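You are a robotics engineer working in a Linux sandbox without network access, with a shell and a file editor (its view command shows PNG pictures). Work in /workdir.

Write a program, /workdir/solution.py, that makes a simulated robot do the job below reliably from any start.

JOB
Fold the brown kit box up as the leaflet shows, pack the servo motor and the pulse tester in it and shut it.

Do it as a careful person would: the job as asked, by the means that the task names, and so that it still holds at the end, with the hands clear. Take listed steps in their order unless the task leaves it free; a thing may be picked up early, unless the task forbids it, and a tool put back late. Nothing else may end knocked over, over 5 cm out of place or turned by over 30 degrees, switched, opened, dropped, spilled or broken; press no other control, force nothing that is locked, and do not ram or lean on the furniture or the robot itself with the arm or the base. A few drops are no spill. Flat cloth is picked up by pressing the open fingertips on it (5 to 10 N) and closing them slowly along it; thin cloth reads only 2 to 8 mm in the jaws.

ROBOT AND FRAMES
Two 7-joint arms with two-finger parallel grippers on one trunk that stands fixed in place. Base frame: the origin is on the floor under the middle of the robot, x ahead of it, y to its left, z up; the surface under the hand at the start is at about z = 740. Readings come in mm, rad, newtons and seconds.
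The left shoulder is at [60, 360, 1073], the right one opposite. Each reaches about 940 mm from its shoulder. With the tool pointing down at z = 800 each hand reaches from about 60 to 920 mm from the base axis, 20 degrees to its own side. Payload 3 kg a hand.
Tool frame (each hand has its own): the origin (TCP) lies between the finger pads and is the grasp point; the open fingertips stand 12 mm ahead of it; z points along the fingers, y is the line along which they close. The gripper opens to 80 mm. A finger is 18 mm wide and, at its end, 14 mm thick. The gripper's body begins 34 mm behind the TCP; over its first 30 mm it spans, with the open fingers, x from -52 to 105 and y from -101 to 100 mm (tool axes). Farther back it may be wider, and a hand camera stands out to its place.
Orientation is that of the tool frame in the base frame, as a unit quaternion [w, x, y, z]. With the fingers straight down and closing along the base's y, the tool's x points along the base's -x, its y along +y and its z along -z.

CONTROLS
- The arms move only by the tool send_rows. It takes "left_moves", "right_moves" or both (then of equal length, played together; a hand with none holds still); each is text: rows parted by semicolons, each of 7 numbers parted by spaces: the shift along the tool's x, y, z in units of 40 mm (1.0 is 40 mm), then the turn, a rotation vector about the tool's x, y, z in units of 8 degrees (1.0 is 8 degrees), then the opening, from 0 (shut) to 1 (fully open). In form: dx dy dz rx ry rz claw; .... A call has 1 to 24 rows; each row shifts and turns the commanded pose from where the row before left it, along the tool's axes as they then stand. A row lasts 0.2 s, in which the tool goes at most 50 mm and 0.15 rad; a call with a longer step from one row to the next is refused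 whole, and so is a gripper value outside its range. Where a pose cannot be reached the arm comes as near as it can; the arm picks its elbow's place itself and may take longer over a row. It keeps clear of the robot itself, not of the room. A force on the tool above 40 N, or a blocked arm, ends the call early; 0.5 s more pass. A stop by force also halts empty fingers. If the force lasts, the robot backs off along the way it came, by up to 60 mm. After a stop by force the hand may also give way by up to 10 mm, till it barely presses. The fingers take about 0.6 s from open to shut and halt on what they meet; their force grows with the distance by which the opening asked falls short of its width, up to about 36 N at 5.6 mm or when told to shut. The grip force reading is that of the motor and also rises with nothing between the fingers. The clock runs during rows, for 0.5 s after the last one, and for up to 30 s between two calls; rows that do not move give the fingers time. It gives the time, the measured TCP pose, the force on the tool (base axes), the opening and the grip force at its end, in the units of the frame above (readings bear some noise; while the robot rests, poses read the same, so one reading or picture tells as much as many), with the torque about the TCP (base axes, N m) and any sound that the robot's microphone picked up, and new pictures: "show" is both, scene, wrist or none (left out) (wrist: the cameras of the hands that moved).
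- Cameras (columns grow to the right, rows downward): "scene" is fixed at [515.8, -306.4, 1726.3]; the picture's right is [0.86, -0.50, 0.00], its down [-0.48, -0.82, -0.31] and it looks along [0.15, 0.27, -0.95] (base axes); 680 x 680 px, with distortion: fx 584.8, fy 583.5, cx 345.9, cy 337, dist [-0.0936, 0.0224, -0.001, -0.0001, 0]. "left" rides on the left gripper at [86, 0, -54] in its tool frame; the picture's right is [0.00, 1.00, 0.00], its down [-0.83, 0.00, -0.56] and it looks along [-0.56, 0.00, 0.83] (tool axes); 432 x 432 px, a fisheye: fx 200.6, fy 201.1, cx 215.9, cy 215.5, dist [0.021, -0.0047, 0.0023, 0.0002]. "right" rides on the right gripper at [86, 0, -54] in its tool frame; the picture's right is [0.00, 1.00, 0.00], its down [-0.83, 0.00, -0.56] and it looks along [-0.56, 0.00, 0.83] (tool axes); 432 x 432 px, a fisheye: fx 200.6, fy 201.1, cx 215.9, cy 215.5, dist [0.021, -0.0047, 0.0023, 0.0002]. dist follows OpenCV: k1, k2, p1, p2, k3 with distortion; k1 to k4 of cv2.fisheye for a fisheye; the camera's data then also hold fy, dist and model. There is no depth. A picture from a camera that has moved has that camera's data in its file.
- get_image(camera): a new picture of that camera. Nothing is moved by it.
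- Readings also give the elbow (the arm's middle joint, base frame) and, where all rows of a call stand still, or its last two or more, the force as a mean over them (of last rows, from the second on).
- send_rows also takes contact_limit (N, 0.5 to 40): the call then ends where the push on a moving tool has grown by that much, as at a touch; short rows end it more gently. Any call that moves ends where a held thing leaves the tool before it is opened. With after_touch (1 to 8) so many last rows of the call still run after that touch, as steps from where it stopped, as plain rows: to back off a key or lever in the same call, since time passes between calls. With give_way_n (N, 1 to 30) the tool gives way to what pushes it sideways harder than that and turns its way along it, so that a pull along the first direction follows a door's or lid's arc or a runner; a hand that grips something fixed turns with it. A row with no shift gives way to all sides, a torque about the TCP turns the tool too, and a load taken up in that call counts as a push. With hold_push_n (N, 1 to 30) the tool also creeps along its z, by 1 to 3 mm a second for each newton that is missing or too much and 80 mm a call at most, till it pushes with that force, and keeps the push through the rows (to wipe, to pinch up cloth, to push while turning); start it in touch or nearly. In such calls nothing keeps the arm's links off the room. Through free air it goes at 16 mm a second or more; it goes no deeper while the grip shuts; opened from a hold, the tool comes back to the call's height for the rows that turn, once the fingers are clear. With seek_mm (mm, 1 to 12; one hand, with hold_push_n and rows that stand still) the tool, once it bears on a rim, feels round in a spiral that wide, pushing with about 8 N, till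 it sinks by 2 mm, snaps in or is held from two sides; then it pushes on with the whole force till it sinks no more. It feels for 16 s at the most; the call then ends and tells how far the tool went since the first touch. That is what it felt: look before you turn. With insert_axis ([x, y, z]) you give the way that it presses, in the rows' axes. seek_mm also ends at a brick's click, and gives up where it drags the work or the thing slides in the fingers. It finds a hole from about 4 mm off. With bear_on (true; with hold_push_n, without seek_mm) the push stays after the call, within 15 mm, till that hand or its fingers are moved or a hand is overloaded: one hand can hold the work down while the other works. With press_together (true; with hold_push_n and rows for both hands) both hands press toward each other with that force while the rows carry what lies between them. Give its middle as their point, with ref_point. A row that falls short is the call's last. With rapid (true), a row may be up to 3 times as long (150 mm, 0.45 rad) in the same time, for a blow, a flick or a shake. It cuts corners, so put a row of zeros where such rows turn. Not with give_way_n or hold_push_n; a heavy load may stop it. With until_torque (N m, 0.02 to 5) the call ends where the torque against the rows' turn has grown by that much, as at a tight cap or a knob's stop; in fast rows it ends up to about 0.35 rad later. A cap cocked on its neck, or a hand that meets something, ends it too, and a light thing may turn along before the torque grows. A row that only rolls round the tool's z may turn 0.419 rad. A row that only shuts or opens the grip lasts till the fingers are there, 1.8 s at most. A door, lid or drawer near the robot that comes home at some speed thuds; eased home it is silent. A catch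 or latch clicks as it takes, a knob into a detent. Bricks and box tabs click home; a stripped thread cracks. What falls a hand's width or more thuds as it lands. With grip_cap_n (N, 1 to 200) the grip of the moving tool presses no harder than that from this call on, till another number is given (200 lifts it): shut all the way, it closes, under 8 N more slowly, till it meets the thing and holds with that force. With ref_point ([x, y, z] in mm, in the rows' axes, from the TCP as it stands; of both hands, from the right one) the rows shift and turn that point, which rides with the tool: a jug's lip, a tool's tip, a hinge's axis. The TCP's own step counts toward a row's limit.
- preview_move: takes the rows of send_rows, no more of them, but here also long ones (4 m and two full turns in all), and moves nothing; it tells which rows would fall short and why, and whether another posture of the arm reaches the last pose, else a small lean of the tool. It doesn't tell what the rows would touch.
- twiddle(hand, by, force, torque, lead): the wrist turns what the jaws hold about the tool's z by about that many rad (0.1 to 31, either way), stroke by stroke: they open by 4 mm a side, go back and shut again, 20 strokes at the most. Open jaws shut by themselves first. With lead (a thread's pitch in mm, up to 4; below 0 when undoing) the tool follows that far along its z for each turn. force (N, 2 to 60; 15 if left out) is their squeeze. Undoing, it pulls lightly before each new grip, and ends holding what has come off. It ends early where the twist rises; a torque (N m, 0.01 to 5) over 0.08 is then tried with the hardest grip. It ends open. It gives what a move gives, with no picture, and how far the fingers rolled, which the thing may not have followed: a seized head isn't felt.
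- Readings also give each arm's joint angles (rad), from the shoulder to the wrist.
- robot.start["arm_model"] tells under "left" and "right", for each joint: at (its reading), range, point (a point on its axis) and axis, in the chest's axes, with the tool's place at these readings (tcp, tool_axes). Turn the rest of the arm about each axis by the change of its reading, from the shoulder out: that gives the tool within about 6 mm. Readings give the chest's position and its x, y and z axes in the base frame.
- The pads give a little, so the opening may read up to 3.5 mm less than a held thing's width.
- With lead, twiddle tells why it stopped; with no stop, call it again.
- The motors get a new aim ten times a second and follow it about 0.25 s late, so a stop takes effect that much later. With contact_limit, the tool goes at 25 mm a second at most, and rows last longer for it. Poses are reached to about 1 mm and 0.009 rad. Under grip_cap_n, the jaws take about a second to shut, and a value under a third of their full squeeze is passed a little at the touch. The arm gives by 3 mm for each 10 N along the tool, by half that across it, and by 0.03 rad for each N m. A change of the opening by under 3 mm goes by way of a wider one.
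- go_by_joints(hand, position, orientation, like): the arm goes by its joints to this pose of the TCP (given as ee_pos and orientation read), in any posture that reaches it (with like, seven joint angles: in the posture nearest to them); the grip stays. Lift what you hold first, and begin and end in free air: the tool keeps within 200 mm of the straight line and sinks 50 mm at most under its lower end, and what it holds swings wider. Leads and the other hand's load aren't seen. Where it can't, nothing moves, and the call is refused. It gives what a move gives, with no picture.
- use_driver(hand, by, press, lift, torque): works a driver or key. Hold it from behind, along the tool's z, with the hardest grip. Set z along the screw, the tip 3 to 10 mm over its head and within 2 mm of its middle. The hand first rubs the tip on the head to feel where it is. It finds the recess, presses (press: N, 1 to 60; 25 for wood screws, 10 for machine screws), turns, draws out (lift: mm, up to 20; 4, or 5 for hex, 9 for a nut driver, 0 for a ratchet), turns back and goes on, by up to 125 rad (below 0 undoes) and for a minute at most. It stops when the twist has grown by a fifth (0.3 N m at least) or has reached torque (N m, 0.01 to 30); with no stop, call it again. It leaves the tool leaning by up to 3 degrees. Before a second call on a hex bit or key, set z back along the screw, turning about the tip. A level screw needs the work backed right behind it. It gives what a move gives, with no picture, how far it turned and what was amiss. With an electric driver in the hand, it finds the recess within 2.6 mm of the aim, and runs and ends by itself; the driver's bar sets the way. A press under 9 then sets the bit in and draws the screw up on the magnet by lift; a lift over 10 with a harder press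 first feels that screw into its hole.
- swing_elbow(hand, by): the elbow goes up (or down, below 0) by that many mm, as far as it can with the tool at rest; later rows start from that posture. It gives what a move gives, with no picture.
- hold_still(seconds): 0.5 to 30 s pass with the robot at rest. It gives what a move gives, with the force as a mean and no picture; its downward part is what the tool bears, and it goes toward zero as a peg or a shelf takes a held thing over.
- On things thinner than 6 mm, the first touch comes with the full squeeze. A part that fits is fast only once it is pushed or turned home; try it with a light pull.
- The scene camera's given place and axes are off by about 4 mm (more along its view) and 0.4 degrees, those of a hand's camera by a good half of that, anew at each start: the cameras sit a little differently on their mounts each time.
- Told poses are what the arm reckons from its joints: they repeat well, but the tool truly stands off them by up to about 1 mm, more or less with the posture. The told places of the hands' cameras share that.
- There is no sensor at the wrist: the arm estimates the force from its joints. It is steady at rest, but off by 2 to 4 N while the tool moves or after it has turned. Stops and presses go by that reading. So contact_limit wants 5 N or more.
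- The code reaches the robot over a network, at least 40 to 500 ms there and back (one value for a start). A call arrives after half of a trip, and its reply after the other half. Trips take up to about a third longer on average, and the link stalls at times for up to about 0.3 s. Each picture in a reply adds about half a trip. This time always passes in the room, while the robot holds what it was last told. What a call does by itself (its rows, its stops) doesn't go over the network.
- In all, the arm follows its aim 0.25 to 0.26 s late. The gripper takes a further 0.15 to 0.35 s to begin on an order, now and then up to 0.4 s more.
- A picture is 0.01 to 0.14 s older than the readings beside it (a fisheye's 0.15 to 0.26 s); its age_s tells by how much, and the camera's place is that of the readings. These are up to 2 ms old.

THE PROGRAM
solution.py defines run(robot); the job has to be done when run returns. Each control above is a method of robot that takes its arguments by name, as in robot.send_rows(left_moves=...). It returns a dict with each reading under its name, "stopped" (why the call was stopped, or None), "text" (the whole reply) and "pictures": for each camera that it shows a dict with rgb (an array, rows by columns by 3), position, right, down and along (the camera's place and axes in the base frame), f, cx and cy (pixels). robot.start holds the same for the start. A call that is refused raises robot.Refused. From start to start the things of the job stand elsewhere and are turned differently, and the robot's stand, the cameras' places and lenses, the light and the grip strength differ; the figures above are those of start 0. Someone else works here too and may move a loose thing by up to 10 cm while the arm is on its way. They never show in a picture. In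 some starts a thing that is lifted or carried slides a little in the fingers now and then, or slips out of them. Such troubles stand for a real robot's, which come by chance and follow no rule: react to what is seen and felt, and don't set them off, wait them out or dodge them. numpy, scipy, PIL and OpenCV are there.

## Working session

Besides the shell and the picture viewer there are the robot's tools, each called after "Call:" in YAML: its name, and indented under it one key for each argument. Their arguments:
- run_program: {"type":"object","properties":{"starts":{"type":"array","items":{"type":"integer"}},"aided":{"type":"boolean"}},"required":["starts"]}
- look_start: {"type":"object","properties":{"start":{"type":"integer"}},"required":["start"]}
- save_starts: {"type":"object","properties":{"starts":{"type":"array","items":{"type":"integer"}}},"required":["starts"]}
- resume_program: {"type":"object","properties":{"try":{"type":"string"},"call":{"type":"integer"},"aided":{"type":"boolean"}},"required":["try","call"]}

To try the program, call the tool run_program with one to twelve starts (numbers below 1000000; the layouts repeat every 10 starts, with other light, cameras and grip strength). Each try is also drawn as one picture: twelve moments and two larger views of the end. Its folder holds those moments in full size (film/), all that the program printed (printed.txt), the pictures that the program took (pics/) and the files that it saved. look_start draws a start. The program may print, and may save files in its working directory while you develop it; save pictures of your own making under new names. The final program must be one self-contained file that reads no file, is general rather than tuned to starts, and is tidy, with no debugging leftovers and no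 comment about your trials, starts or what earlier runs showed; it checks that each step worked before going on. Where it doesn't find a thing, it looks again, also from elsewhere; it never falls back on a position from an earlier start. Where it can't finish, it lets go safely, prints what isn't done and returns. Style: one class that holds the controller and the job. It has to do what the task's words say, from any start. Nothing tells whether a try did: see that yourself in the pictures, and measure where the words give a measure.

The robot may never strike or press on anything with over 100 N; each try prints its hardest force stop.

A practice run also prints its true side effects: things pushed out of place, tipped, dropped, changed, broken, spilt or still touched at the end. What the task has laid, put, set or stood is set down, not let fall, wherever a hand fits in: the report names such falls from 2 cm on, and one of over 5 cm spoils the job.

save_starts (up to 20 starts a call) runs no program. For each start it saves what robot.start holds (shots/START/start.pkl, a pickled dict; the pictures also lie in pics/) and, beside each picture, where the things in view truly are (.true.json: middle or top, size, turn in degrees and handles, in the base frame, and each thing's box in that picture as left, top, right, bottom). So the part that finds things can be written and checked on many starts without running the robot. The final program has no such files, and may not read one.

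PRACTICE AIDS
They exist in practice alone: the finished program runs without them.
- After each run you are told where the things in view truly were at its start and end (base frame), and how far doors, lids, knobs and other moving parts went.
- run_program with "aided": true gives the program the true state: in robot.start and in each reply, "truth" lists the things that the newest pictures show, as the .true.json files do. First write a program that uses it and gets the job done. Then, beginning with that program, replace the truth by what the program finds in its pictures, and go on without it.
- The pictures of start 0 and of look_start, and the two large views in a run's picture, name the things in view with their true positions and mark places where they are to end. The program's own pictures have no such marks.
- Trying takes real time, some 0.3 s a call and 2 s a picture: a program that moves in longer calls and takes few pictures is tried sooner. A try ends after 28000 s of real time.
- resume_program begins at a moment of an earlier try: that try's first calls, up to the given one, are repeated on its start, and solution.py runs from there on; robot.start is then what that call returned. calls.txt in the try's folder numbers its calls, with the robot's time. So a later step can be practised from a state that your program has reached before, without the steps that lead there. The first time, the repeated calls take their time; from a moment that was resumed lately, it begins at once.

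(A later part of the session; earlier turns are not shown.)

```bash
cd /workdir; cat src/head.py src/motion.py
```

```text
"""Fold the brown kit box, pack the servo motor and the pulse tester in it, and shut it.

Lengths are in mm and angles in degrees. Box axes: u runs across the box (away from the robot),
v toward its front wall, and heights count from the table. A box place is (x, y, yaw); a waypoint
is (TCP position, tool axes, opening).

A fingertip cannot get under flat card on a table, so the blank is first slid till part of it
overhangs the table's edge. Card springs back, so every crease is folded well past its angle.
"""
import itertools
import re
from contextlib import suppress
from functools import partial

import cv2
import numpy as np
from scipy.spatial.transform import Rotation

X, Y, Z = np.eye(3)
HANDS = ('left', 'right')
SHOULDER = {'left': np.array([60., 360.]), 'right': np.array([60., -360.])}
SIDEWAYS = {'left': -90., 'right': 90.}  # yaw that turns a hand's camera away from the other hand
TABLE = 740.
TIP = 12.2  # from the TCP to the fingertips
LENS = 86.  # from the TCP to the hand's camera, along the tool's x
REACH = 780.  # from the shoulder, with the tool upright
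DEPTH = 298.  # of the part of the table where an upright hand has room
RIM = 6.  # bare table between its edge and the green mat
HOVER, OVER_LID = 150., 260.  # fingertip heights that clear the box, and its raised lid
TRIES = 6

# Each panel: the panel it hangs on, the way it points when flat, and its crease's distance that way.
HINGES = {
    'far side': ('base', X, 81.5), 'near side': ('base', -X, 81.5),
    'far front ear': ('far side', Y, 83.), 'near front ear': ('near side', Y, 83.),
    'far back ear': ('far side', -Y, 83.), 'near back ear': ('near side', -Y, 83.),
    'front wall': ('base', Y, 86.5), 'wall top': ('front wall', Y, 134.5),
    'inner wall': ('wall top', Y, 141.5),
    'back wall': ('base', -Y, 86.5), 'lid': ('back wall', -Y, 134.5), 'flap': ('lid', -Y, 297.5),
    'far wing': ('lid', X, 77.), 'near wing': ('lid', -X, 77.),
}
# Convex outlines (u, v) in the flat blank. Only the far half is given.
MIDDLE_OUTLINES = {
    'base': [(81.5, -86.5), (81.5, 86.5)],
    'front wall': [(82.4, 86.5), (82.4, 134.5)],
    'wall top': [(78.4, 134.5), (78.4, 141.5)],
    'inner wall': [(78.4, 141.5), (75.8, 186.4)],
    'back wall': [(81., -134.5), (81., -86.5)],
    'lid': [(77., -297.5), (77., -134.5)],
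    'flap': [(60., -337.), (72., -297.5)],
}
SIDE_OUTLINES = {
    'side': [(81.5, -83.), (129.5, -83.), (129.5, 83.), (81.5, 83.)],
    'front ear': [(85.5, 83.), (127.3, 83.), (127.3, 122.4), (118., 142.4), (85.5, 142.4)],
    'back ear': [(85.5, -138.4), (118., -138.4), (127.3, -118.4), (127.3, -83.), (85.5, -83.)],
    'wing': [(77., -290.), (116.5, -275.), (116.5, -184.5), (109., -167.), (100., -154.),
             (90., -145.), (77., -140.)],
    'tab': [(28., 186.4), (61., 186.4), (61., 189.5), (28., 189.5)],
}
FRONT_END, FLAP_END = 186.4, -337.
CARD = 3.
EAR_FOLDED = 74.
# Angles at which the lid's creases come to rest.
LID_UP = {'back wall': 37., 'lid': 17.}
LID_DOWN = {'back wall': 1., 'lid': 4.}
LID_SHUT = {'back wall': 88., 'lid': 92., 'flap': 86.}

# The things to pack: length, width and height of the body, lying flat and standing on edge.
ITEMS = {'servo motor': [(40., 32., 20.), (44., 20., 36.)], 'pulse tester': [(64., 40., 15.), (64., 16., 40.)]}
STANDING_OUT = {'servo motor': 7., 'pulse tester': 0.}  # thin parts, beyond the body
# Colours as log(red / green) and log(blue / green), both less those of the mat.
SERVO_GREY = (0.28, 0.17)

# Maps of the table top: the place of their first cell, a cell's size, and their cells along x and y.
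MAP_CORNER, CELL, MAP_CELLS = np.array([400., -720.]), 2., (300, 610)
# Where the two hands go to survey the table, each as (x, y).
STATIONS = [((620., 130.), (620., -260.)), ((690., 280.), (690., -110.)), ((770., 150.), (770., -240.)),
            ((540., 0.), (540., -400.))]


def turn(axis, angle):
    return Rotation.from_rotvec(np.radians(angle) * np.asarray(axis) / np.linalg.norm(axis)).as_matrix()


def facing(yaw):
    """Tool axes with the fingers straight down; at yaw 0 they close along y."""
    return turn(Z, yaw) @ np.diag([-1., 1., -1.])


def ray(angle):
    return np.array([np.cos(np.radians(angle)), np.sin(np.radians(angle))])


def span(start, end, step):
    """Values after start up to end, at most step apart."""
    return np.linspace(start, end, int(abs(end - start) / step) + 2)[1:]


class KitBoxJob:
    def __init__(self, robot):
        self.robot = robot
        self.reply = robot.start
        self.aim = {hand: self.measured(hand, self.reply[hand + '_opening']) for hand in HANDS}
        self.clicks = 0  # heard from the tabs so far
        self.carrying = None  # the hand that holds one of the things
        self.views = []
        self.mounts = np.zeros(12)  # shift and turn of each hand's camera on its mount
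        self.mount_weight = np.diag(np.tile(np.repeat([2.5, 0.25], 3), 2) ** -2.)
        self.edge = None  # a place on the table's edge, with u pointing onto the table
        self.box = np.zeros(3)
        self.folds = dict.fromkeys(HINGES, 0.)
        self.items = {}  # last seen (x, y, yaw) of each thing to pack
        self.sizes = {}  # and its size as it lay then
        self.clutter = np.ones(MAP_CELLS, np.uint8)  # map of all that is in the way, or not yet seen
        self.pieces = self.cut_pieces()

    # ---- Moving ----

    def measured(self, hand, opening):
        w, x, y, z = self.reply[hand + '_orientation']
        axes = Rotation.from_quat([x, y, z, w]).as_matrix()
        return np.array(self.reply[hand + '_ee_pos'], float), axes, min(opening, 80.)

    def force(self, hand):
        return np.array(self.reply[hand + '_wrist_force'], float)

    def move(self, step=40., **arguments):
        """Take one or both hands through waypoints; True if a contact_limit ended the move."""
        paths = {hand: arguments.pop(hand) for hand in HANDS if hand in arguments}
        rows = {hand: [self.aim[hand]] for hand in paths}
        for i in range(max(map(len, paths.values()))):
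            legs, count = {}, 1
            for hand, path in paths.items():
                (p0, axes0, _), (p1, axes1, opening) = rows[hand][-1], path[min(i, len(path) - 1)]
                spin = Rotation.from_matrix(axes0.T @ axes1).as_rotvec()
                legs[hand] = p0, p1 - p0, axes0, spin, opening
                count = max(count, np.linalg.norm(p1 - p0) / step, np.linalg.norm(spin) / 0.13)
            for t in np.arange(1, np.ceil(count) + 1) / np.ceil(count):
                for hand, (p0, shift, axes0, spin, opening) in legs.items():
                    rows[hand].append((p0 + t * shift, axes0 @ Rotation.from_rotvec(t * spin).as_matrix(), opening))
        for first in range(1, max(map(len, rows.values())), 24):
            stop = self.send({hand: path[first:first + 24] for hand, path in rows.items()}, arguments)
            if not stop:
                continue
            if 'held thing' in stop and not self.carrying:
                rest = first + int(re.search(r'row (\d+)', stop).group(1))
                return self.move(step, **{hand: path[rest:] or path[-1:] for hand, path in rows.items()}, **arguments)
            if 'contact_limit' in arguments and not re.search('held thing|out of reach', stop):
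                return True
            raise RuntimeError(stop)
        return False

    def send(self, rows, options):
        """Play up to 24 rows and return why they were cut short, if they were."""
        moves = {}
        for hand, path in rows.items():
            lines = []
            for (p0, axes0, _), (p1, axes1, opening) in zip([self.aim[hand]] + path, path):
                spin = Rotation.from_matrix(axes0.T @ axes1).as_rotvec(degrees=True)
                lines.append(' '.join('%.5f' % n for n in (*axes0.T @ (p1 - p0) / 40, *spin / 8, opening / 80)))
            moves[hand + '_moves'] = ';'.join(lines)
        self.reply = self.robot.send_rows(**moves, **options)
        self.aim.update({hand: path[-1] for hand, path in rows.items()})
        self.listen()
        short = re.search('.*out of reach.*', self.reply['text'])
        stop = self.reply['stopped'] or (short and short.group())
        if stop:
            self.aim.update({hand: self.measured(hand, self.aim[hand][2])
                             for hand in (HANDS if self.reply['stopped'] else rows)})
        return stop

    def listen(self):
        self.clicks += ' '.join(re.findall('heard:.*', self.reply['text'])).count('click')

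    def take_bearings(self, hand):
        """A stop leaves the commanded pose a little uncertain; a hand at rest in free air shows it."""
        (aimed, aimed_axes, opening), (position, axes, _) = self.aim[hand], self.measured(hand, 0.)
        spin = Rotation.from_matrix(aimed_axes.T @ axes).as_rotvec()
        share = 1. if np.linalg.norm(position - aimed) > 2 or np.linalg.norm(spin) > 0.02 else 0.2
        axes = aimed_axes @ Rotation.from_rotvec(share * spin).as_matrix()
        self.aim[hand] = aimed + share * (position - aimed), axes, opening

    def go(self, hand, *path, **options):
        return self.move(**{hand: list(path)}, **options)

    def grip(self, hand, opening, **options):
        """Set the fingers where the hand stands and return the opening that they come to."""
        self.go(hand, *[self.aim[hand][:2] + (opening,)] * 3, **options)
        return self.reply[hand + '_opening']

    def point(self, spot, place=None):
        """Base-frame position of a spot given in the axes of a place (the box's if left out)."""
        x, y, yaw = self.box if place is None else place
        return np.asarray(spot, float) @ turn(Z, yaw).T + (x, y, TABLE)

    def local(self, position, place=None):
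        x, y, yaw = self.box if place is None else place
        return (np.array([position[0] - x, position[1] - y, 0.]) @ turn(Z, yaw))[:2]

    def at(self, spot, axes, opening=80., part=(0., 0., TIP), place=None):
        """Waypoint that puts a part of the tool on a spot; spot and axes are in box axes."""
        axes = turn(Z, (self.box if place is None else place)[2]) @ axes
        return self.point(spot, place) - axes @ part, axes, opening

    def shifted(self, waypoint, u=0., v=0., up=0.):
        return (waypoint[0] + turn(Z, self.box[2]) @ (u, v, up),) + waypoint[1:]

    @staticmethod
    def over(waypoint, height):
        x, y, z = waypoint[0]
        return (np.array([x, y, max(z, TABLE + TIP + height)]),) + waypoint[1:]

    @staticmethod
    def nearer(hand, waypoint):
        """The waypoint, drawn toward the shoulder if it lies out of reach."""
        outward = waypoint[0][:2] - SHOULDER[hand]
        return (waypoint[0] - np.append(outward, 0.) * max(0., 1 - REACH / np.linalg.norm(outward)),) + waypoint[1:]

    def fly(self, **goals):
        """Go over everything to each goal; a wide turn goes by way of the middle of the wrist's range."""
        self.rise()
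        paths = {}
        for hand, goal in goals.items():
            start, end = self.aim[hand], self.over(goal, self.headroom(hand))
            wide = np.trace(start[1].T @ end[1]) < 0.6
            middle = ((start[0] + end[0]) / 2, facing(SIDEWAYS[hand]), goal[2]) if wide else start
            paths[hand] = [middle, end, goal]
        self.move(**paths)

    def approach(self, **goals):
        """Come down from above: briskly to a little over each goal, then slowly onto it."""
        self.move(**{hand: [self.over(w, self.headroom(hand)), self.shifted(w, up=45)] for hand, w in goals.items()})
        self.move(10., **{hand: [w] for hand, w in goals.items()})

    def slope(self):
        """The lid's angle from lying open on the table."""
        return self.folds['back wall'] + self.folds['lid']

    def headroom(self, hand):
        """The height at which a hand's fingertips pass over the box."""
        return OVER_LID if (25 if hand == 'right' else 95) < self.slope() < 165 else HOVER

    def rise(self, hands=HANDS):
        """Lift the hands straight up, gently while they may still touch something."""
        paths = {hand: [self.shifted(self.aim[hand], up=8), self.over(self.aim[hand], self.headroom(hand))]
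                 for hand in hands if self.aim[hand][0][2] < TABLE + self.headroom(hand)}
        if paths:
            self.move(30., **paths)

    def park(self, *hands):
        for hand in hands:
            spot = np.array([480., 1.1 * SHOULDER[hand][1], TABLE + TIP + OVER_LID])
            if np.linalg.norm(self.aim[hand][0] - spot) > 20:
                self.fly(**{hand: (spot, facing(SIDEWAYS[hand]), 80.)})

    def lower_elbows(self):
        """With the elbows out to the sides the wrists have room to lean and turn."""
        for hand in HANDS:
            height = self.reply[hand + '_elbow'][2]
            if height > 1230:
                self.reply = self.robot.swing_elbow(hand=hand, by=float(1170 - height))

    @staticmethod
    def sunk(hand, waypoint, depth):
        """Aim deeper, and a little inward, since a pressing arm gives way outward."""
        outward = waypoint[0][:2] - SHOULDER[hand]
        return (waypoint[0] - depth * np.append(0.3 * outward / np.linalg.norm(outward), 1.),) + waypoint[1:]

    def bear(self, hand, newtons):
        """Trim a pressing hand's depth till it presses with that force."""
        for _ in range(4):
            force = self.force(hand)[2]
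            if abs(force - newtons) < 3.5:
                return
            give = np.clip((self.reply[hand + '_ee_pos'][2] - self.aim[hand][0][2]) / max(force, 1.), 0.25, 0.5)
            self.go(hand, self.sunk(hand, self.aim[hand], np.clip((newtons - force) * give, -5., 6.)), step=3.)
        if self.force(hand)[2] < newtons / 2:
            raise RuntimeError('the %s hand finds nothing to press on' % hand)

    def press(self, hand, waypoint, newtons):
        self.approach(**{hand: self.shifted(waypoint, up=6)})
        self.go(hand, self.sunk(hand, waypoint, 4.), step=4.)
        self.bear(hand, newtons)

    def ease(self, hand, waypoint):
        """Take a short step and, if the card wedges, give it time to slip free."""
        self.go(hand, waypoint, step=3.)
        for _ in range(6):
            if np.linalg.norm(self.force(hand)) < 9:
                return
            self.reply = self.robot.hold_still(seconds=1.5)
            self.listen()

    def let_go(self):
        """After a stop: set down what is carried, open the fingers and lift the hands, the pressing one last."""
        hand, self.carrying = self.carrying, None
        if hand and self.reply[hand + '_opening'] > 10:
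            position, axes, opening = self.aim[hand]
            with suppress(RuntimeError, self.robot.Refused):
                self.go(hand, (np.append(position[:2], TABLE + TIP + 5), axes, opening), contact_limit=7.)
        for hand in sorted(HANDS, key=lambda hand: self.force(hand)[2]):
            opening = self.reply[hand + '_opening']
            if opening < 70:
                with suppress(RuntimeError, self.robot.Refused):
                    self.grip(hand, np.clip(opening + 16, 45., 80.), grip_cap_n=200.)
            with suppress(RuntimeError, self.robot.Refused):
                self.rise([hand])
```

```bash
cd /workdir; cat src/see.py
```

```text
    # ---- Cameras ----

    def snap(self, *hands):
        """Take pictures with these hands' cameras, fingers open and at rest."""
        self.move(**{hand: [self.aim[hand][:2] + (80.,)] * 3 for hand in hands}, show='wrist')
        for hand in hands:
            self.take_bearings(hand)
        self.views = [self.view(hand, self.reply['pictures'][hand]) for hand in hands]

    def view(self, hand, picture):
        """A picture with its colours reckoned against the mat's, and the gripper masked out."""
        rgb = cv2.GaussianBlur(picture['rgb'].astype(np.float32), (0, 0), 0.6) + 3
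        rows, columns = np.indices(rgb.shape[:2])
        across, down = np.abs(columns - picture['cx']) / picture['f'], (rows - picture['cy']) / picture['fy']
        fingers = (down > 0.22) & (across > 0.29) & (across < 0.42 + 1.3 * (down - 0.1))
        valid = (np.hypot(across, down) < 1.1) & (down < 0.66 - 0.17 * across ** 2) & ~fingers
        red, blue = np.log(rgb[..., 0] / rgb[..., 1]), np.log(rgb[..., 2] / rgb[..., 1])
        mat = valid & (red < -0.08) & (blue < 0.05) & (rgb[..., 1] > 20)
        if mat.sum() < 500:
            raise RuntimeError('the %s camera does not see the table' % hand)
        rgb = rgb / np.median(rgb[mat], axis=0)
        view = {'mount': slice(6 * HANDS.index(hand), 6 * HANDS.index(hand) + 6), 'lens': picture,
                'axes': np.array([picture['right'], picture['down'], picture['along']], float),
                'valid': valid.astype(np.float32), 'light': rgb[..., 1], 'warm': rgb[..., 0] - 1.27 * rgb[..., 1],
                'red': red - np.median(red[mat]), 'blue': blue - np.median(blue[mat])}
        return {**view, 'card': self.cardness(view) * valid}

    def camera(self, view, mounts=None):
        mount = (self.mounts if mounts is None else mounts)[view['mount']]
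        axes = Rotation.from_rotvec(mount[3:], degrees=True).as_matrix() @ view['axes']
        return view['lens']['position'] + mount[:3] @ view['axes'], axes

    def project(self, view, points, mounts=None):
        lens, (position, axes) = view['lens'], self.camera(view, mounts)
        seen = (points - position) @ axes.T
        radius = np.hypot(seen[..., 0], seen[..., 1]) + 1e-9
        angle = np.arctan2(radius, seen[..., 2])
        scale = angle * np.polyval([*lens['dist'][3::-1], 1.], angle ** 2) / radius
        return seen[..., :2] * scale[..., None] * (lens['f'], lens['fy']) + (lens['cx'], lens['cy'])

    @staticmethod
    def sample(image, pixels):
        grid = np.asarray(pixels, np.float32)
        flat = grid if grid.ndim == 3 else grid.reshape(-1, 1, 2)
        return cv2.remap(np.asarray(image, np.float32), flat, None, cv2.INTER_LINEAR).reshape(grid.shape[:-1])

    def from_above(self, view, image, corner=MAP_CORNER, cell=CELL, cells=MAP_CELLS):
        """An image laid out on the table's plane; the first index is along x."""
        plane = np.dstack([*(np.indices(cells) * cell + np.reshape(corner, (2, 1, 1))), np.full(cells, TABLE)])
        return self.sample(image * view['valid'], self.project(view, plane))

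    def shadow(self, view, points):
        """Where points fall on the table's plane as this camera sees them."""
        position = self.camera(view)[0]
        drop = np.maximum(position[2] - points[..., 2:], 20.)
        return position[:2] + (points[..., :2] - position[:2]) * (position[2] - TABLE) / drop

    @staticmethod
    def paint(shapes, corner=MAP_CORNER, cell=CELL, cells=MAP_CELLS):
        """A map of the convex hulls of sets of points."""
        image = np.zeros(cells, np.uint8)
        for shape in shapes:
            indices = np.round((np.asarray(shape)[:, :2] - corner) / cell * 8).astype(np.int32)
            cv2.fillConvexPoly(image, cv2.convexHull(indices[:, ::-1].copy()), 1, shift=3)
        return image

    @staticmethod
    def lookup(table_map, points):
        indices = np.round((np.asarray(points)[..., :2] - MAP_CORNER) / CELL).astype(int)
        indices = np.clip(indices, 0, np.subtract(MAP_CELLS, 1))
        return table_map[indices[..., 0], indices[..., 1]]

    @staticmethod
    def is_mat(view):
        return (np.abs(view['red']) < 0.16) & (np.abs(view['blue']) < 0.25)

    @staticmethod
    def cardness(view):
        """From -1 for what cannot be card to 1 for what looks like it."""
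        orange = view['red'] - view['blue']
        signs = [(orange - 0.47) / 0.08, (view['red'] - 0.27) / 0.1, (view['blue'] + 0.75) / 0.1,
                 (1.7 - view['light']) / 0.2, (view['light'] - 0.3) / 0.15]
        return np.clip(np.min(signs, axis=0), -1., 1.)

    # ---- The table ----

    def find_edge(self):
        """Fit a line to where the mat begins."""
        points = []
        for view in self.views:
            warm = self.from_above(view, view['warm'], cell=1., cells=(400, 1200))[:, ::8]
            mat = self.from_above(view, self.is_mat(view), cell=1., cells=(400, 1200))[:, ::8] > 0.5
            aside = MAP_CORNER[1] + 8 * np.arange(150) - view['lens']['position'][1]
            for column in np.flatnonzero(np.abs(aside) < 260):
                runs = np.flatnonzero(np.convolve(mat[8:, column], np.ones(10), 'valid') == 10) + 8
                if len(runs):
                    fall = np.maximum(-np.diff(warm[runs[0] - 5:runs[0] + 4, column]), 0.) ** 2 + 1e-9
                    points.append(MAP_CORNER + (runs[0] - 4.5 + np.arange(8) @ fall / fall.sum(), 8 * column))
        if len(points) < 20:
            raise RuntimeError("the table's edge is not in view")
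        x, y = np.transpose(points)
        trials = [np.abs(x - slope * y - (x - slope * y)[:, None]) < 2.5 for slope in np.arange(-0.2, 0.2, 0.005)]
        on_line = max((row for trial in trials for row in trial), key=np.sum)
        slope, start = np.polyfit(y[on_line], x[on_line], 1)
        self.edge = np.array([start - RIM, 0., -np.degrees(np.arctan(slope))])

    def map_clutter(self):
        """Strike from the clutter what shows as bare mat, tape or a part of the job."""
        bare = np.zeros(MAP_CELLS, np.uint8)
        for view in self.views:
            tape = (view['red'] > 0.2) & (view['blue'] < -0.2)
            bare |= self.from_above(view, self.is_mat(view) | tape) > 0.5
        job = [self.shadow(view, shape) for view in self.views for shape in self.box_shapes() + self.item_shapes()]
        bare |= cv2.dilate(self.paint(job), np.ones((11, 11), np.uint8))
        self.clutter &= 1 - cv2.morphologyEx(bare, cv2.MORPH_CLOSE, np.ones((7, 7), np.uint8))

    @staticmethod
    def room(occupied):
        """Map of the distance to the nearest occupied cell."""
        return CELL * np.minimum(cv2.distanceTransform(1 - occupied, cv2.DIST_L2, 5), 500.)

    # ---- The things to pack ----

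    def block(self, place, size):
        return self.point(np.multiply(list(itertools.product((-0.5, 0.5), (-0.5, 0.5), (0., 1.))), size), place)

    def extent(self, name):
        """A thing's size as it lies, thin parts included."""
        return np.add(self.sizes[name], 2 * STANDING_OUT[name] * (X + Y))

    def item_shape(self, name):
        return self.block(self.items[name], self.extent(name))

    def item_shapes(self, but=None):
        return [self.item_shape(name) for name in self.items if name != but]

    def walls(self):
        return [shape for shape in self.box_shapes() if shape[:, 2].max() > TABLE + 20]

    @staticmethod
    def colour_score(name, view):
        """From -1 to 1 for how much each pixel looks like a thing, its label included."""
        grey = (0.17 - np.hypot(view['red'] - SERVO_GREY[0], view['blue'] - SERVO_GREY[1])) / 0.06
        if name == 'servo motor':
            black = np.minimum((0.3 - view['light']) / 0.08, grey + 2.4)
            score = np.maximum(np.minimum(grey, (1.3 - view['light']) / 0.2), black)
        else:
            score = np.maximum((view['blue'] - view['red'] / 2 - 0.3) / 0.1, np.minimum(grey, 0.))
        _, labels, boxes, _ = cv2.connectedComponentsWithStats(np.uint8(score < 0.5), connectivity=4)
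        label = (labels > 0) & (boxes[labels, cv2.CC_STAT_AREA] < 500) & (grey > -1.5)
        return cv2.morphologyEx(np.where(label, 1., np.clip(score, -1., 1.)), cv2.MORPH_OPEN, np.ones((3, 3)))

    def see_item(self, name):
        """Look for a thing in the newest pictures; True if it is there."""
        found = []
        for view in self.views:
            score, position = self.colour_score(name, view), self.camera(view)[0]
            for middle in self.blobs(view, score):
                aside = np.linalg.norm(middle - position[:2]) / (position[2] - TABLE)
                for size, doubt in zip(ITEMS[name], (0., 0.12 * aside)) if aside < 1.4 else ():
                    overlap, place = self.fit_item(size, view, score, middle)
                    if overlap > 0.55 and self.lies_free(view, self.block(place, size)):
                        found.append((overlap - doubt - aside / 8, place, size))
        if found:
            _, self.items[name], self.sizes[name] = max(found, key=lambda sighting: sighting[0])
        return bool(found)

    def blobs(self, view, score):
        """Middles of the patches on the table that score well and have about the size of a thing."""
        mask = cv2.morphologyEx(np.uint8(self.from_above(view, score) > 0.2), cv2.MORPH_CLOSE, np.ones((3, 3)))
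        _, _, boxes, middles = cv2.connectedComponentsWithStats(mask)
        return [middle for (_, _, *size, area), middle in zip(boxes, MAP_CORNER + CELL * middles[:, ::-1])
                if 500 < area * CELL ** 2 < 6500 and max(size) * CELL < 115 and self.edge[0] - 60 < middle[0] < 960]

    def fit_item(self, size, view, score, middle):
        """Match a block's outline to a blob that a wall may partly hide; gives the overlap and the place."""
        corner, cells, slack = middle - 80., (161, 161), 16
        patch = self.from_above(view, score, corner, 1., cells)
        hidden = (self.paint([self.shadow(view, wall) for wall in self.walls()], corner, 1., cells) > 0) & (patch < 0)
        patch[hidden] = -0.2
        position = self.camera(view)[0]
        place = np.append(middle + (position[:2] - middle) * size[2] / 2 / (position[2] - TABLE), 0.)
        for yaws in (np.arange(0., 180., 6.), np.arange(-5., 5.1, 1.)):
            matches = []
            for yaw in place[2] + yaws:
                shape = self.shadow(view, self.block((*place[:2], yaw), size))
                outline = self.paint([shape], corner, 1., cells)[slack:-slack, slack:-slack].astype(np.float32)
                _, best, _, (j, i) = cv2.minMaxLoc(cv2.matchTemplate(patch, outline, cv2.TM_CCORR))
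                matches.append((best, yaw, i, j, outline))
            _, yaw, i, j, outline = max(matches, key=lambda match: match[0])
            place = np.array([place[0] + 0.9 * (i - slack), place[1] + 0.9 * (j - slack), yaw])
        window = slice(i, i + len(outline)), slice(j, j + len(outline))
        blob, outline = patch[window] > 0.2, outline > 0
        return np.sum(blob & outline) / (np.sum(blob | outline) - 0.7 * np.sum(outline & hidden[window])), place

    def lies_free(self, view, shape):
        """Whether mat or card shows round a shape, as it does not round a part of something else."""
        ring = np.abs(self.room(self.paint([self.shadow(view, shape)])) - 13) < 5
        ground = self.from_above(view, self.is_mat(view) | (view['red'] - view['blue'] > 0.47))
        return ground[ring].mean() > 0.55

    # ---- The box ----

    @staticmethod
    def cut_pieces():
        """The blank as convex pieces: (panel, outline counter-clockwise)."""
        pieces = [(name, half + [(-u, v) for u, v in half[::-1]]) for name, half in MIDDLE_OUTLINES.items()]
        for name, outline in SIDE_OUTLINES.items():
            for side, points in (('far ', outline), ('near ', [(-u, v) for u, v in outline[::-1]])):
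                pieces.append(('inner wall' if name == 'tab' else side + name, points))
        return [(name, np.array(outline)) for name, outline in pieces]

    def panels(self, place, folds):
        """For each panel, the turn and shift that take it from the flat blank to the base frame."""
        frames = {'base': (turn(Z, place[2]), np.append(place[:2], TABLE))}
        for name, (parent, outward, distance) in HINGES.items():
            fold, crease = turn(np.cross(outward, Z), folds[name]), distance * outward + CARD / 2 * Z
            axes, shift = frames[parent]
            frames[name] = axes @ fold, shift + axes @ (crease - fold @ crease)
        return frames

    def box_shapes(self, place=None):
        frames = self.panels(self.box if place is None else place, self.folds)
        return [np.insert(outline, 2, CARD / 2, axis=1) @ frames[name][0].T + frames[name][1]
                for name, outline in self.pieces]

    def depths(self, frames, origin, rays):
        """How far each ray goes till it meets the card (inf if it never does)."""
        nearest = np.full(len(rays), np.inf)
        for name, outline in self.pieces:
            axes, shift = frames[name]
            sides = np.roll(outline, -1, axis=0) - outline
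            normals = np.vstack([np.insert(sides[:, ::-1] * (1, -1), 2, 0., axis=1), Z, -Z])
            limits = np.append(np.sum(normals[:-2, :2] * outline, axis=1), (CARD, 0.))
            slopes = (normals @ axes.T) @ rays.T + 1e-12
            reach = (limits - normals @ ((origin - shift) @ axes))[:, None] / slopes
            enter = np.where(slopes < 0, reach, 0.).max(axis=0)
            leave = np.where(slopes > 0, reach, np.inf).min(axis=0)
            nearest = np.where(enter < leave, np.minimum(nearest, enter), nearest)
        return nearest

    def rim_points(self):
        """Points along the edges of both faces of every piece: panel, flat position, direction."""
        names, points, directions = [], [], []
        for name, outline in self.pieces:
            for start, end in zip(outline, np.roll(outline, -1, axis=0)):
                length = np.linalg.norm(end - start)
                count = int(length / 6)
                for share, face in [((i + 0.5) / count, face) for i in range(count) for face in (0., CARD)]:
                    names.append(name)
                    points.append((*start + share * (end - start), face))
                    directions.append((*(end - start) / length, 0.))
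        return np.array(names), np.array(points), np.array(directions)

    @staticmethod
    def carried(frames, names, points):
        placed = np.zeros(points.shape)
        for name, (axes, shift) in frames.items():
            placed[names == name] = points[names == name] @ axes.T + shift
        return placed

    def contours(self, view, frames, names, points, directions):
        """The rim points that lie on a visible contour: their indices, pixels and outward normals,
        and whether more card lies behind them."""
        origin = self.camera(view)[0]
        placed = self.carried(frames, names, points)
        distance = np.linalg.norm(placed - origin, axis=1)
        rays = (placed - origin) / distance[:, None]
        aside = np.cross(rays, self.carried(frames, names, points + directions) - placed)
        aside *= 0.001 / (np.linalg.norm(aside, axis=1, keepdims=True) + 1e-9)
        one, other = self.depths(frames, origin, np.vstack([rays + aside, rays - aside])).reshape(2, -1) - distance
        pixels = self.project(view, placed)
        normals = self.project(view, origin + rays + aside * np.where(one > other, 1., -1.)[:, None]) - pixels
        normals /= np.linalg.norm(normals, axis=1, keepdims=True) + 1e-12
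        keep = np.flatnonzero((np.abs(np.minimum(one, other)) < 4) & (np.maximum(one, other) > 6)
                              & (self.sample(view['valid'], pixels) > 0.99))
        return keep, pixels[keep], normals[keep], np.isfinite(np.maximum(one, other))[keep]

    def profiles(self, image, pixels, normals, offsets):
        """Samples of an image across a contour, each averaged a little along it."""
        across = pixels[:, None] + offsets[:, None] * normals[:, None]
        along = normals[:, None, ::-1] * (1, -1)
        return np.mean([self.sample(image, across + step * along) for step in (-1.2, 0., 1.2)], axis=0)

    def match_outline(self, view, pixels, normals, width):
        """How far out the step from card to mat lies from each contour pixel (nan if there is none)."""
        offsets = np.arange(-width - 2.5, width + 2.6, 0.5)
        warm, red, valid = (self.profiles(view[key], pixels, normals, offsets) for key in ('warm', 'red', 'valid'))
        fall = warm[:, 3:-7] + warm[:, 4:-6] - warm[:, 6:-4] - warm[:, 7:-3]
        fits = (red[:, :-10] > 0.3) & (np.abs(red[:, 10:]) < 0.17) & (valid[:, :-10] * valid[:, 10:] > 0.99)
        peaks = fits[:, 1:-1] & (fall[:, 1:-1] >= fall[:, :-2]) & (fall[:, 1:-1] > fall[:, 2:])
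        merit = np.where(peaks, fall[:, 1:-1] / (1 + (offsets[6:-6] / width) ** 2), 0.)
        best, each = merit.argmax(axis=1), np.arange(len(pixels))
        before, top, after = (fall[each, best + k] for k in range(3))
        found = offsets[6:-6][best] + 0.25 * (after - before) / np.maximum(2 * top - before - after, 1e-6)
        return np.where(merit[each, best] > 0.08, found, np.nan)

    def fit_box(self, loose, widths, calibrate=False):
        """Fit the box's place and folds to its outline against the mat; gives the share that fits.

        With calibrate the cameras' places on their mounts are refined too.
        """
        rim = self.rim_points()
        state = np.concatenate([self.box, list(self.folds.values()), self.mounts])
        prior, count = state.copy(), len(HINGES)
        weight = np.diag(np.concatenate([[1e-4] * 3, [0.03 if name in loose else 1. for name in HINGES], np.zeros(12)]))
        weight[-12:, -12:] = self.mount_weight * (1. if calibrate else 1e6)

        def frames(values):
            return self.panels(values[:3], dict(zip(HINGES, values[3:3 + count])))

        def offsets(values, matches):
            placed = self.carried(frames(values), *rim[:2])
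            return np.concatenate([np.sum((self.project(view, placed[keep], values[-12:]) - target) * normals, axis=1)
                                   for view, keep, target, normals in matches])

        for width in widths:
            matches, expected = [], 0
            for view in self.views:
                keep, pixels, normals, backed = self.contours(view, frames(state), *rim)
                on_table = self.shadow(view, self.carried(frames(state), *rim[:2])[keep])[:, 0] > self.edge[0] + 15
                keep, pixels, normals = (array[on_table & ~backed] for array in (keep, pixels, normals))
                if len(keep):
                    found = self.match_outline(view, pixels, normals, width)
                    good = np.isfinite(found)
                    matches.append((view, keep[good], (pixels + found[:, None] * normals)[good], normals[good]))
                    expected += len(keep)
            if sum(len(match[1]) for match in matches) < 30:
                return 0.
            errors = offsets(state, matches)
            slopes = np.transpose([offsets(nudged, matches) - errors for nudged in state + 0.01 * np.eye(len(state))])
            slopes /= 0.01
            step = np.zeros(len(state))
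            for _ in range(6):
                trust = 1. / (1 + ((errors + slopes @ step) / (width / 5)) ** 2)
                normal = slopes.T @ (trust[:, None] * slopes) + weight
                step = -np.linalg.solve(normal, slopes.T @ (trust * errors) + weight @ (state - prior))
            state = state + step
            self.box, self.mounts = state[:3], state[-12:]
            self.folds = dict(zip(HINGES, state[3:3 + count]))
        share = np.sum(np.abs(errors + slopes @ step) < 1.2) / expected
        if calibrate and share > 0.55:
            self.mount_weight = np.linalg.inv(np.linalg.inv(normal)[-12:, -12:])
        else:
            self.mounts = prior[-12:]
        return share

    def likeness(self, rim):
        """How well the box as it is reckoned explains the pictures: card within it, an edge at each contour."""
        frames, total = self.panels(self.box, self.folds), 0.
        rings = [np.linspace(shape, np.roll(shape, -1, axis=0), 4, False, axis=1).reshape(-1, 3)
                 for shape in self.box_shapes()]
        for view in self.views:
            covered = np.zeros(view['card'].shape, np.uint8)
            for ring in np.split(self.project(view, np.vstack(rings)), np.cumsum([len(ring) for ring in rings[:-1]])):
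                cv2.fillPoly(covered, [np.int32(8 * ring)], 1, shift=3)
            total += cv2.mean(view['card'], covered)[0] * cv2.countNonZero(covered) / 25
            _, pixels, normals, _ = self.contours(view, frames, *rim)
            if len(pixels):
                offsets = np.arange(-1.5, 2.)
                light, red = (self.profiles(view[key], pixels, normals, offsets) for key in ('light', 'red'))
                step = np.hypot(np.log(light[:, 2:] / light[:, :-2]), red[:, 2:] - red[:, :-2]).max(axis=1)
                total += np.sum(np.tanh(step / 0.12) - 0.8)
        return total

    def scan_folds(self, expected):
        """Try each of these creases at all angles, alone and against the next one, and keep the likeliest."""
        moved = set(expected)
        for name, (parent, _, _) in HINGES.items():
            if parent in moved:
                moved.add(name)
        rim = self.rim_points()
        rim = [array[np.isin(rim[0], list(moved))] for array in rim]
        ways = [{name: 1} for name in expected]
        ways += [{HINGES[name][0]: 1, name: -1} for name in expected
                 if HINGES[name][0] in expected and np.allclose(HINGES[name][1], HINGES[HINGES[name][0]][1])]
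        for steps in (np.arange(-120., 121., 5.), np.arange(-15., 16., 2.5), np.arange(-3., 3.1, 1.)):
            for way in ways:
                start, trials = self.folds, []
                for step in steps:
                    self.folds = {**start, **{name: start[name] + sign * step for name, sign in way.items()}}
                    if not step or all(min(expected[name] - 15, -6) < self.folds[name] < max(expected[name] + 8, 60)
                                       for name in way):
                        trials.append((self.likeness(rim) - self.surprise(expected), self.folds))
                self.folds = max(trials, key=lambda trial: trial[0])[1]

    def surprise(self, expected):
        return sum(min(0.3 * abs(self.folds[name] - angle), 7.) for name, angle in expected.items())

    def search_box(self, around, distance, yaws):
        """Coarse search for the place at which the box covers the most card."""
        frames = self.panels(np.zeros(3), self.folds)
        names, points, _ = self.rim_points()
        middles = {name: np.append(outline.mean(axis=0), CARD / 2) for name, outline in self.pieces[::-1]}
        inside = 0.85 * points[::5] + 0.15 * np.array([middles[name] for name in names[::5]])
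        spots = self.carried(frames, names[::5], inside) - TABLE * Z
        spots = spots[spots[:, 2] < 70]
        maps = [cv2.GaussianBlur(self.from_above(view, view['card']), (0, 0), 2) for view in self.views]
        best = np.array(around, float)
        for reach, step, turns in ((distance, 10., np.arange(-yaws, yaws + 1, 5.)), (9., 3., np.arange(-4., 4.1, 1.))):
            steps = np.arange(-reach, reach + 1, step)
            shifts = np.array([(x, y, 0.) for x in steps for y in steps])
            trials = []
            for yaw in best[2] + turns:
                placed = self.point(spots, (*best[:2], yaw)) + shifts[:, None]
                scores = sum(self.lookup(card, self.shadow(view, placed)).sum(axis=1)
                             for view, card in zip(self.views, maps))
                trials.append((scores.max(), *best[:2] + shifts[scores.argmax(), :2], yaw))
            best = np.array(max(trials)[1:])
        self.box = best
```

```bash
cd /workdir; cat src/look.py src/pack.py src/top.py
```

```text
    # ---- Looking ----

    def survey(self, station):
        self.fly(**{hand: (np.append(spot, TABLE + TIP + OVER_LID), facing(0), 80.)
                    for hand, spot in zip(HANDS, station)})
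        self.snap(*HANDS)

    def find_blank(self):
        """Find the table's edge and the blank, whose known outline also shows how the cameras sit."""
        for station in STATIONS:
            self.survey(station)
            overview = self.views
            self.find_edge()
            self.search_box(self.by_edge(170., -110.), 220., 35.)
            if self.fit_box((), (8., 4., 3.)) < 0.45:
                continue
            self.hover(10., 75., -205., HOVER)
            self.views = self.views + overview
            if self.fit_box((), (8., 5., 4., 3., 3.), calibrate=True) > 0.55:
                self.views = overview
                self.find_edge()
                return
        raise RuntimeError('the blank is nowhere to be seen')

    def find_items(self, *names):
        """Survey the table, from other stations too if need be, till these things are seen."""
        for station in STATIONS:
            self.survey(station)
            names = [name for name in names if not self.see_item(name)]
            self.map_clutter()
            if not names:
                return
        raise RuntimeError('the %s is nowhere to be seen' % names[0])

    def hover(self, u, front, back, height=None):
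        """Take pictures from over two spots along the box."""
        self.fly(**{hand: self.nearer(hand, self.at((u, v, height or self.headroom(hand)), facing(SIDEWAYS[hand])))
                    for hand, v in zip(HANDS, (front, back))})
        self.lower_elbows()
        self.snap(*HANDS)

    def read_box(self, expected):
        """Take the box's place, and the folds of these panels, from the newest pictures; True if it shows."""
        place, before = self.box, self.folds
        share, readings = 0., []
        for search in (False, True):
            for folds in [{**before, **expected}] + [before] * bool(expected):
                self.box, self.folds = place, folds
                if search:
                    self.search_box(place, 120., 30.)
                self.fit_box((), (8., 5., 3.))
                self.scan_folds(expected)
                share = self.fit_box(expected, (4., 3.))
                merit = self.likeness(self.rim_points()) - self.surprise(expected)
                readings.append((merit, share, self.box, self.folds))
            _, share, self.box, self.folds = max(readings, key=lambda reading: reading[0])
            if share > 0.6:
                break
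        if share < 0.35:
            self.box, self.folds = place, before
        return share >= 0.35

    def look(self, expected=None):
        """See where the box stands, and how far the panels are folded that should be at these angles."""
        expected = expected or {}
        over = 10. + 35. * ('far side' in expected) - 50. * ('near side' in expected)
        for station in STATIONS:
            self.hover(over, 75., -300. if self.folds['front wall'] > 75 else -205.)
            if self.read_box(expected):
                return
            self.survey(station)
            self.search_box(self.by_edge(170., -110.), 220., 35.)
        raise RuntimeError('the box is nowhere to be seen')

    # ---- Packing ----

    def hand_for(self, name):
        left, right = (np.linalg.norm(self.items[name][:2] - SHOULDER[hand]) for hand in HANDS)
        return 'left' if left < max(REACH, right + 30) else 'right'

    def reaches(self, hand, spots, margin=0.):
        """Whether the upright hand can work at these spots on the table."""
        depth = (spots - self.edge[:2]) @ ray(self.edge[2])
        return (np.linalg.norm(spots - SHOULDER[hand], axis=-1) < REACH - margin) & (depth < DEPTH - margin)

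    def room_around(self, name):
        return self.room(self.paint(self.walls() + self.item_shapes(but=name)) | self.clutter)

    def grasp_for(self, hand, name):
        """A grasp across a thing, or along it if the fingers have no room; None if neither has."""
        room, easiest, grasps = self.room_around(name), 0.8 * SIDEWAYS[hand], []
        x, y, yaw = self.items[name]
        for offset, quarter in itertools.product((0., -6., 6.), (0, 1)):
            place = x, y, easiest + (yaw + 90 * quarter - easiest + 90) % 180 - 90
            opening = min(self.extent(name)[1 - quarter] + 24, 80.)
            fingers = [(offset + u, side * (opening / 2 + v), 0.) for u in (-9, 9) for v in (0, 9, 18) for side in (-1, 1)]
            clearance = min(self.lookup(room, self.point(fingers, place)).min(), 8.) - abs(offset) / 4
            grasps.append((clearance, self.at((offset, 0., 8.), facing(0), opening, place=place)))
        clearance, grasp = max(grasps, key=lambda pair: pair[0])
        return grasp if clearance > 2 else None

    def locate(self, name):
        """Measure a thing from straight above, where no wall hides it; gives the hand that did."""
        for _ in range(TRIES):
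            hand, before = self.hand_for(name), self.items[name][:2]
            self.park(HANDS[hand == 'left'])
            axes = facing(SIDEWAYS[hand] * 5 / 3)
            viewpoint = self.at((0., 0., HOVER), axes, part=(LENS, 0., TIP), place=(*before, 0.))
            self.fly(**{hand: self.nearer(hand, viewpoint)})
            self.snap(hand)
            if not self.see_item(name):
                self.find_items(name)
            elif np.linalg.norm(self.items[name][:2] - before) < 25:
                return hand
        raise RuntimeError('the %s cannot be made out' % name)

    def take_hold(self, hand, name, waypoint, newtons):
        self.go(hand, self.shifted(waypoint, up=28))
        if self.go(hand, waypoint, step=5., contact_limit=8.):
            raise RuntimeError('the fingers came down on something')
        if self.grip(hand, 0., grip_cap_n=newtons) < 12:
            raise RuntimeError('the %s is not between the fingers' % name)
        self.carrying = hand

    def release(self, hand):
        self.carrying = None
        self.grip(hand, min(80., self.reply[hand + '_opening'] + 16), grip_cap_n=200.)

    def draw_near(self, hand, name):
        """Reach for a far thing with leaning fingers and drag it toward the shoulder."""
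        spot = self.items[name][:2]
        distance = np.linalg.norm(spot - SHOULDER[hand])
        bearing = np.degrees(np.arctan2(*(spot - SHOULDER[hand])[::-1]))
        corners = self.item_shape(name)[:, :2]
        headings = np.linspace(max(bearing - 25, -40.), bearing + 25, 11)
        heading = min(headings, key=lambda angle: np.ptp(corners @ ray(angle + 90)))
        axes = turn(Z, heading) @ turn(Y, -27) @ facing(180)
        grasp = spot - max(distance - 860, 2.) * ray(heading)

        def fingers(back, height, opening):
            return self.at((*grasp - back * ray(bearing), height), axes, opening, place=np.zeros(3))

        self.fly(**{hand: fingers(60., 100., 80.)})
        self.take_hold(hand, name, fingers(0., 11., 80.), 12.)
        back = max(distance - REACH + 22, 30.)
        self.go(hand, fingers(back, 12., 0.), step=20.)
        self.release(hand)
        self.grip(hand, 80.)
        self.items[name][:2] -= back * ray(bearing)

    def coax_out(self, hand, name):
        """Lay the shut fingers on a thing that leaves them no room, and draw it into the open."""
        spot, room = self.items[name][:2], self.room_around(name)
        ways = [np.outer((12., 24., 36.), ray(angle)) for angle in range(0, 360, 30)]
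        way = max(ways, key=lambda way: self.lookup(room, spot + way).sum())
        above, onto = (self.at((*spot, height), facing(SIDEWAYS[hand]), 0., place=np.zeros(3)) for height in (75., 9.))
        self.go(hand, self.over(above, HOVER), above)
        if self.go(hand, onto, step=4., contact_limit=5.):
            self.bear(hand, 6.)
            position, axes, _ = self.aim[hand]
            self.go(hand, (position + np.append(way[-1], 0.), axes, 0.), step=6.)
            self.items[name][:2] += way[-1]

    def pick_up(self, name):
        """Take hold of a thing, first moving it to where that can be done; gives the hand that has it."""
        for _ in range(TRIES):
            hand = self.locate(name)
            grasp = self.grasp_for(hand, name)
            if not self.reaches(hand, self.items[name][:2]):
                self.draw_near(hand, name)
            elif grasp is None:
                self.coax_out(hand, name)
            else:
                self.go(hand, self.over(grasp, HOVER))
                self.take_hold(hand, name, grasp, 20.)
                return hand
        raise RuntimeError('the %s cannot be reached' % name)

    def set_down(self, hand, name, goal):
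        """Carry a thing low, rising only where it has to pass a wall, and set it down."""
        start, room, path = self.aim[hand], self.room(self.paint(self.walls())), []
        spin = Rotation.from_matrix(start[1].T @ goal[1]).as_rotvec()
        for t in np.linspace(0., 1., int(np.linalg.norm(goal[0] - start[0]) / 30) + 2):
            position = start[0] + t * (goal[0] - start[0])
            axes = start[1] @ Rotation.from_rotvec(min(1.6 * t, 1.) * spin).as_matrix()
            height = np.interp(self.lookup(room, position), [85., 130.], [72., 40.])
            path.append(self.over((position, axes, 0.), height))
        self.go(hand, *path, self.shifted(goal, up=24), step=32.)
        self.go(hand, goal, step=5., contact_limit=7.)
        self.release(hand)
        self.items[name][:2] = goal[0][:2]

    def way(self, goal):
        """Shapes that the box and the hands pass over till the box is finished."""
        def strip(place, u, v_from, v_to):
            return self.point([(a, b, 0.) for a in (-u, u) for b in (v_from, v_to)], place)

        tray, lid = self.tray_place(), self.lid_place()
        shapes = [np.vstack(pair) for pair in zip(self.box_shapes(), self.box_shapes(goal))]
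        shapes += [strip(lid, 90., FLAP_END, 112.), strip(lid, 200., -318., -198.)]
        if self.folds['front wall'] < 20:
            fingers = [strip(place, 25., FLAP_END - 28, FRONT_END + 28) for place in (self.box, goal)]
            shapes += [np.vstack(fingers), strip(tray, 215., -118., 2.), strip(tray, 120., -198., 198.)]
        return shapes

    def is_aside(self, name, goal):
        outline = self.paint([self.item_shape(name)]) > 0
        return self.is_packed(name) or self.room(self.paint(self.way(goal)))[outline].min() > 3

    def free_spot(self, hand, name, goal):
        spots = MAP_CORNER + CELL * np.dstack(np.indices(MAP_CELLS))
        room = self.room(self.paint(self.way(goal) + self.item_shapes(but=name)) | self.clutter)
        merit = np.minimum(room, 58.) - np.linalg.norm(spots - self.items[name][:2], axis=2) / 30
        merit += 12. * self.reaches('left', spots, 12.)
        merit[~self.reaches(hand, spots, 12.) | (room < 44)] = -np.inf
        if not np.isfinite(merit.max()):
            raise RuntimeError('there is no room for the ' + name)
        return spots.reshape(-1, 2)[merit.argmax()]

    def set_aside(self, name, goal):
        hand = self.pick_up(name)
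        position, axes, _ = self.aim[hand]
        self.set_down(hand, name, (np.append(self.free_spot(hand, name, goal), position[2] - 1), axes, 0.))

    def is_packed(self, name):
        """Whether a thing lies in the box, clear of where the wings and the flap come down."""
        u, v = np.transpose([self.local(corner) for corner in self.item_shape(name)])
        return self.folds['front wall'] > 75 and max(np.abs(u)) < 72 and -84 < min(v) and max(v) < 71

    def pack(self, name):
        taken = [self.local(self.items[other]) for other in ITEMS if other != name and self.is_packed(other)]
        spots = [np.array([u, v]) for u in (0., -28., 28.) for v in (28., -38.)]
        spot = max(spots, key=lambda spot: min([62.] + [np.linalg.norm(spot - other) for other in taken]))
        hand = self.pick_up(name)
        self.set_down(hand, name, self.at((*spot, CARD + 5), facing(SIDEWAYS[hand]), 0.))

    def look_for(self, name):
        self.look(LID_UP)
        self.locate(name)

    # ---- The job ----

    def gets_through(self, task, action):
        """Do an action; if it is stopped, say so, let go and return False."""
        try:
            action()
        except Exception as trouble:
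            print('While trying to %s: %s' % (task, trouble))
            self.let_go()
            return False
        return True

    def achieve(self, task, done, action, check):
        """Do an action and check on it, till its result is seen."""
        for _ in range(TRIES):
            if done():
                return
            self.gets_through(task, action)
            if not self.gets_through(task, check):
                check()
        if not done():
            raise RuntimeError('could not ' + task)

    def nearest_first(self):
        return sorted(ITEMS, key=lambda name: np.linalg.norm(self.items[name][:2] - SHOULDER['left']))

    def clear_way(self, goal):
        self.find_items(*ITEMS)
        for name in self.nearest_first():
            self.achieve('set the %s aside' % name, partial(self.is_aside, name, goal),
                         partial(self.set_aside, name, goal), partial(self.find_items, name))

    def shift_box(self, goal):
        """Clear the way and move the box, unless a last look finds that it has been moved."""
        self.clear_way(goal)
        before = self.box.copy()
        if self.folds['front wall'] < 20:
            self.hover(10., FRONT_END + 17, FLAP_END - 17, 70.)
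            if self.read_box({}) and self.stands_at(before, 15., 15., 4.):
                self.slide_blank(goal)
        else:
            self.look()
            if self.stands_at(before, 15., 15., 4.):
                self.drag_tray(goal)

    def hand_over(self):
        """Put what only the right hand reaches near the left one, since the raised lid will be in its way."""
        self.find_items(*ITEMS)
        for name in ITEMS:
            with suppress(RuntimeError):
                self.achieve('hand the %s over' % name, lambda: self.hand_for(name) == 'left',
                             partial(self.set_aside, name, self.lid_place()), partial(self.find_items, name))

    def fold(self, task, action, place, expected, done):
        """Do a step with the box at that place, if one is given, and measure the creases that it moves."""
        attempts = itertools.count()

        def attempt():
            again = next(attempts) > 0
            if place is not None and not self.stands_at(place, 5., 25., 3.):
                self.achieve('bring the box to the edge', partial(self.stands_at, place),
                             partial(self.shift_box, place), self.look)
            elif place is not None and again:
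                self.clear_way(place)
            action()

        self.achieve(task, done, attempt, partial(self.look, expected))

    def raise_lid(self, place):
        self.fold('raise the back wall', self.raise_back, place, LID_UP, lambda: self.slope() > 48)

    def fold_tray(self):
        place = self.tray_place()
        for side in ('far', 'near'):
            self.fold('fold the %s side' % side, partial(self.fold_side, side), place,
                      {side + ' side': 80., side + ' front ear': -10., side + ' back ear': -10.},
                      lambda: self.folds[side + ' side'] > 68)
        for end in ('back', 'front'):
            ears = ['%s %s ear' % (side, end) for side in ('far', 'near')]
            self.fold('fold the %s ears' % end, partial(self.fold_ears, end), place, dict.fromkeys(ears, 85.),
                      lambda: all(self.folds[ear] > EAR_FOLDED for ear in ears))
        self.fold('raise the front wall', self.raise_front, place,
                  {'front wall': 49., 'wall top': 27., 'inner wall': 1.}, lambda: self.folds['front wall'] > 35)
        self.fold('lock the front wall', self.lock_front, None,
                  {'front wall': 90., 'wall top': 79., 'inner wall': 100., 'far side': 89., 'near side': 89.},
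                  lambda: self.folds['front wall'] > 81 and self.clicks >= 2)

    def fold_lid(self):
        place = self.lid_place()
        self.raise_lid(place)
        self.fold('lay the lid down', self.lay_lid_down, place, LID_DOWN, lambda: self.slope() < 15)
        for side in ('far', 'near'):
            self.fold('fold the %s wing' % side, partial(self.fold_wing, side), place, {side + ' wing': 97.},
                      lambda: self.folds[side + ' wing'] > 87)
        self.fold('fold the flap', self.fold_flap, place, {'flap': 49.}, lambda: self.folds['flap'] > 35)
        self.raise_lid(place)

    def fold_box(self):
        self.find_blank()
        self.fold_tray()
        self.hand_over()
        self.fold_lid()

    def pack_box(self):
        self.find_items(*ITEMS)
        for name in self.nearest_first():
            self.achieve('pack the ' + name, partial(self.is_packed, name), partial(self.pack, name),
                         partial(self.look_for, name))

    def shut_box(self):
        def action():
            self.raise_lid(None)
            self.shut_lid()

        self.fold('shut the box', action, None, LID_SHUT, lambda: self.slope() > 173 and self.folds['flap'] > 60)

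    def stow_box(self):
        goal = self.by_edge(108., self.box[1])
        self.achieve('push the box onto the table', partial(self.stands_at, goal, 20., 60., 20.),
                     partial(self.push_onto_table, goal), partial(self.look, LID_SHUT))

    def run(self):
        steps = [('fold the box', self.fold_box), ('pack the ' + ' and the '.join(ITEMS), self.pack_box),
                 ('shut the box', self.shut_box), ('push it onto the table', self.stow_box),
                 ('see that it has stayed shut', self.shut_box), ('move the hands clear', partial(self.park, *HANDS))]
        while steps and self.gets_through(*steps[0]):
            del steps[0]
        left_over = ', '.join(task for task, _ in steps)
        print('Not done: %s.' % left_over if steps else 'The box is folded, packed and shut.')


def run(robot):
    KitBoxJob(robot).run()
```

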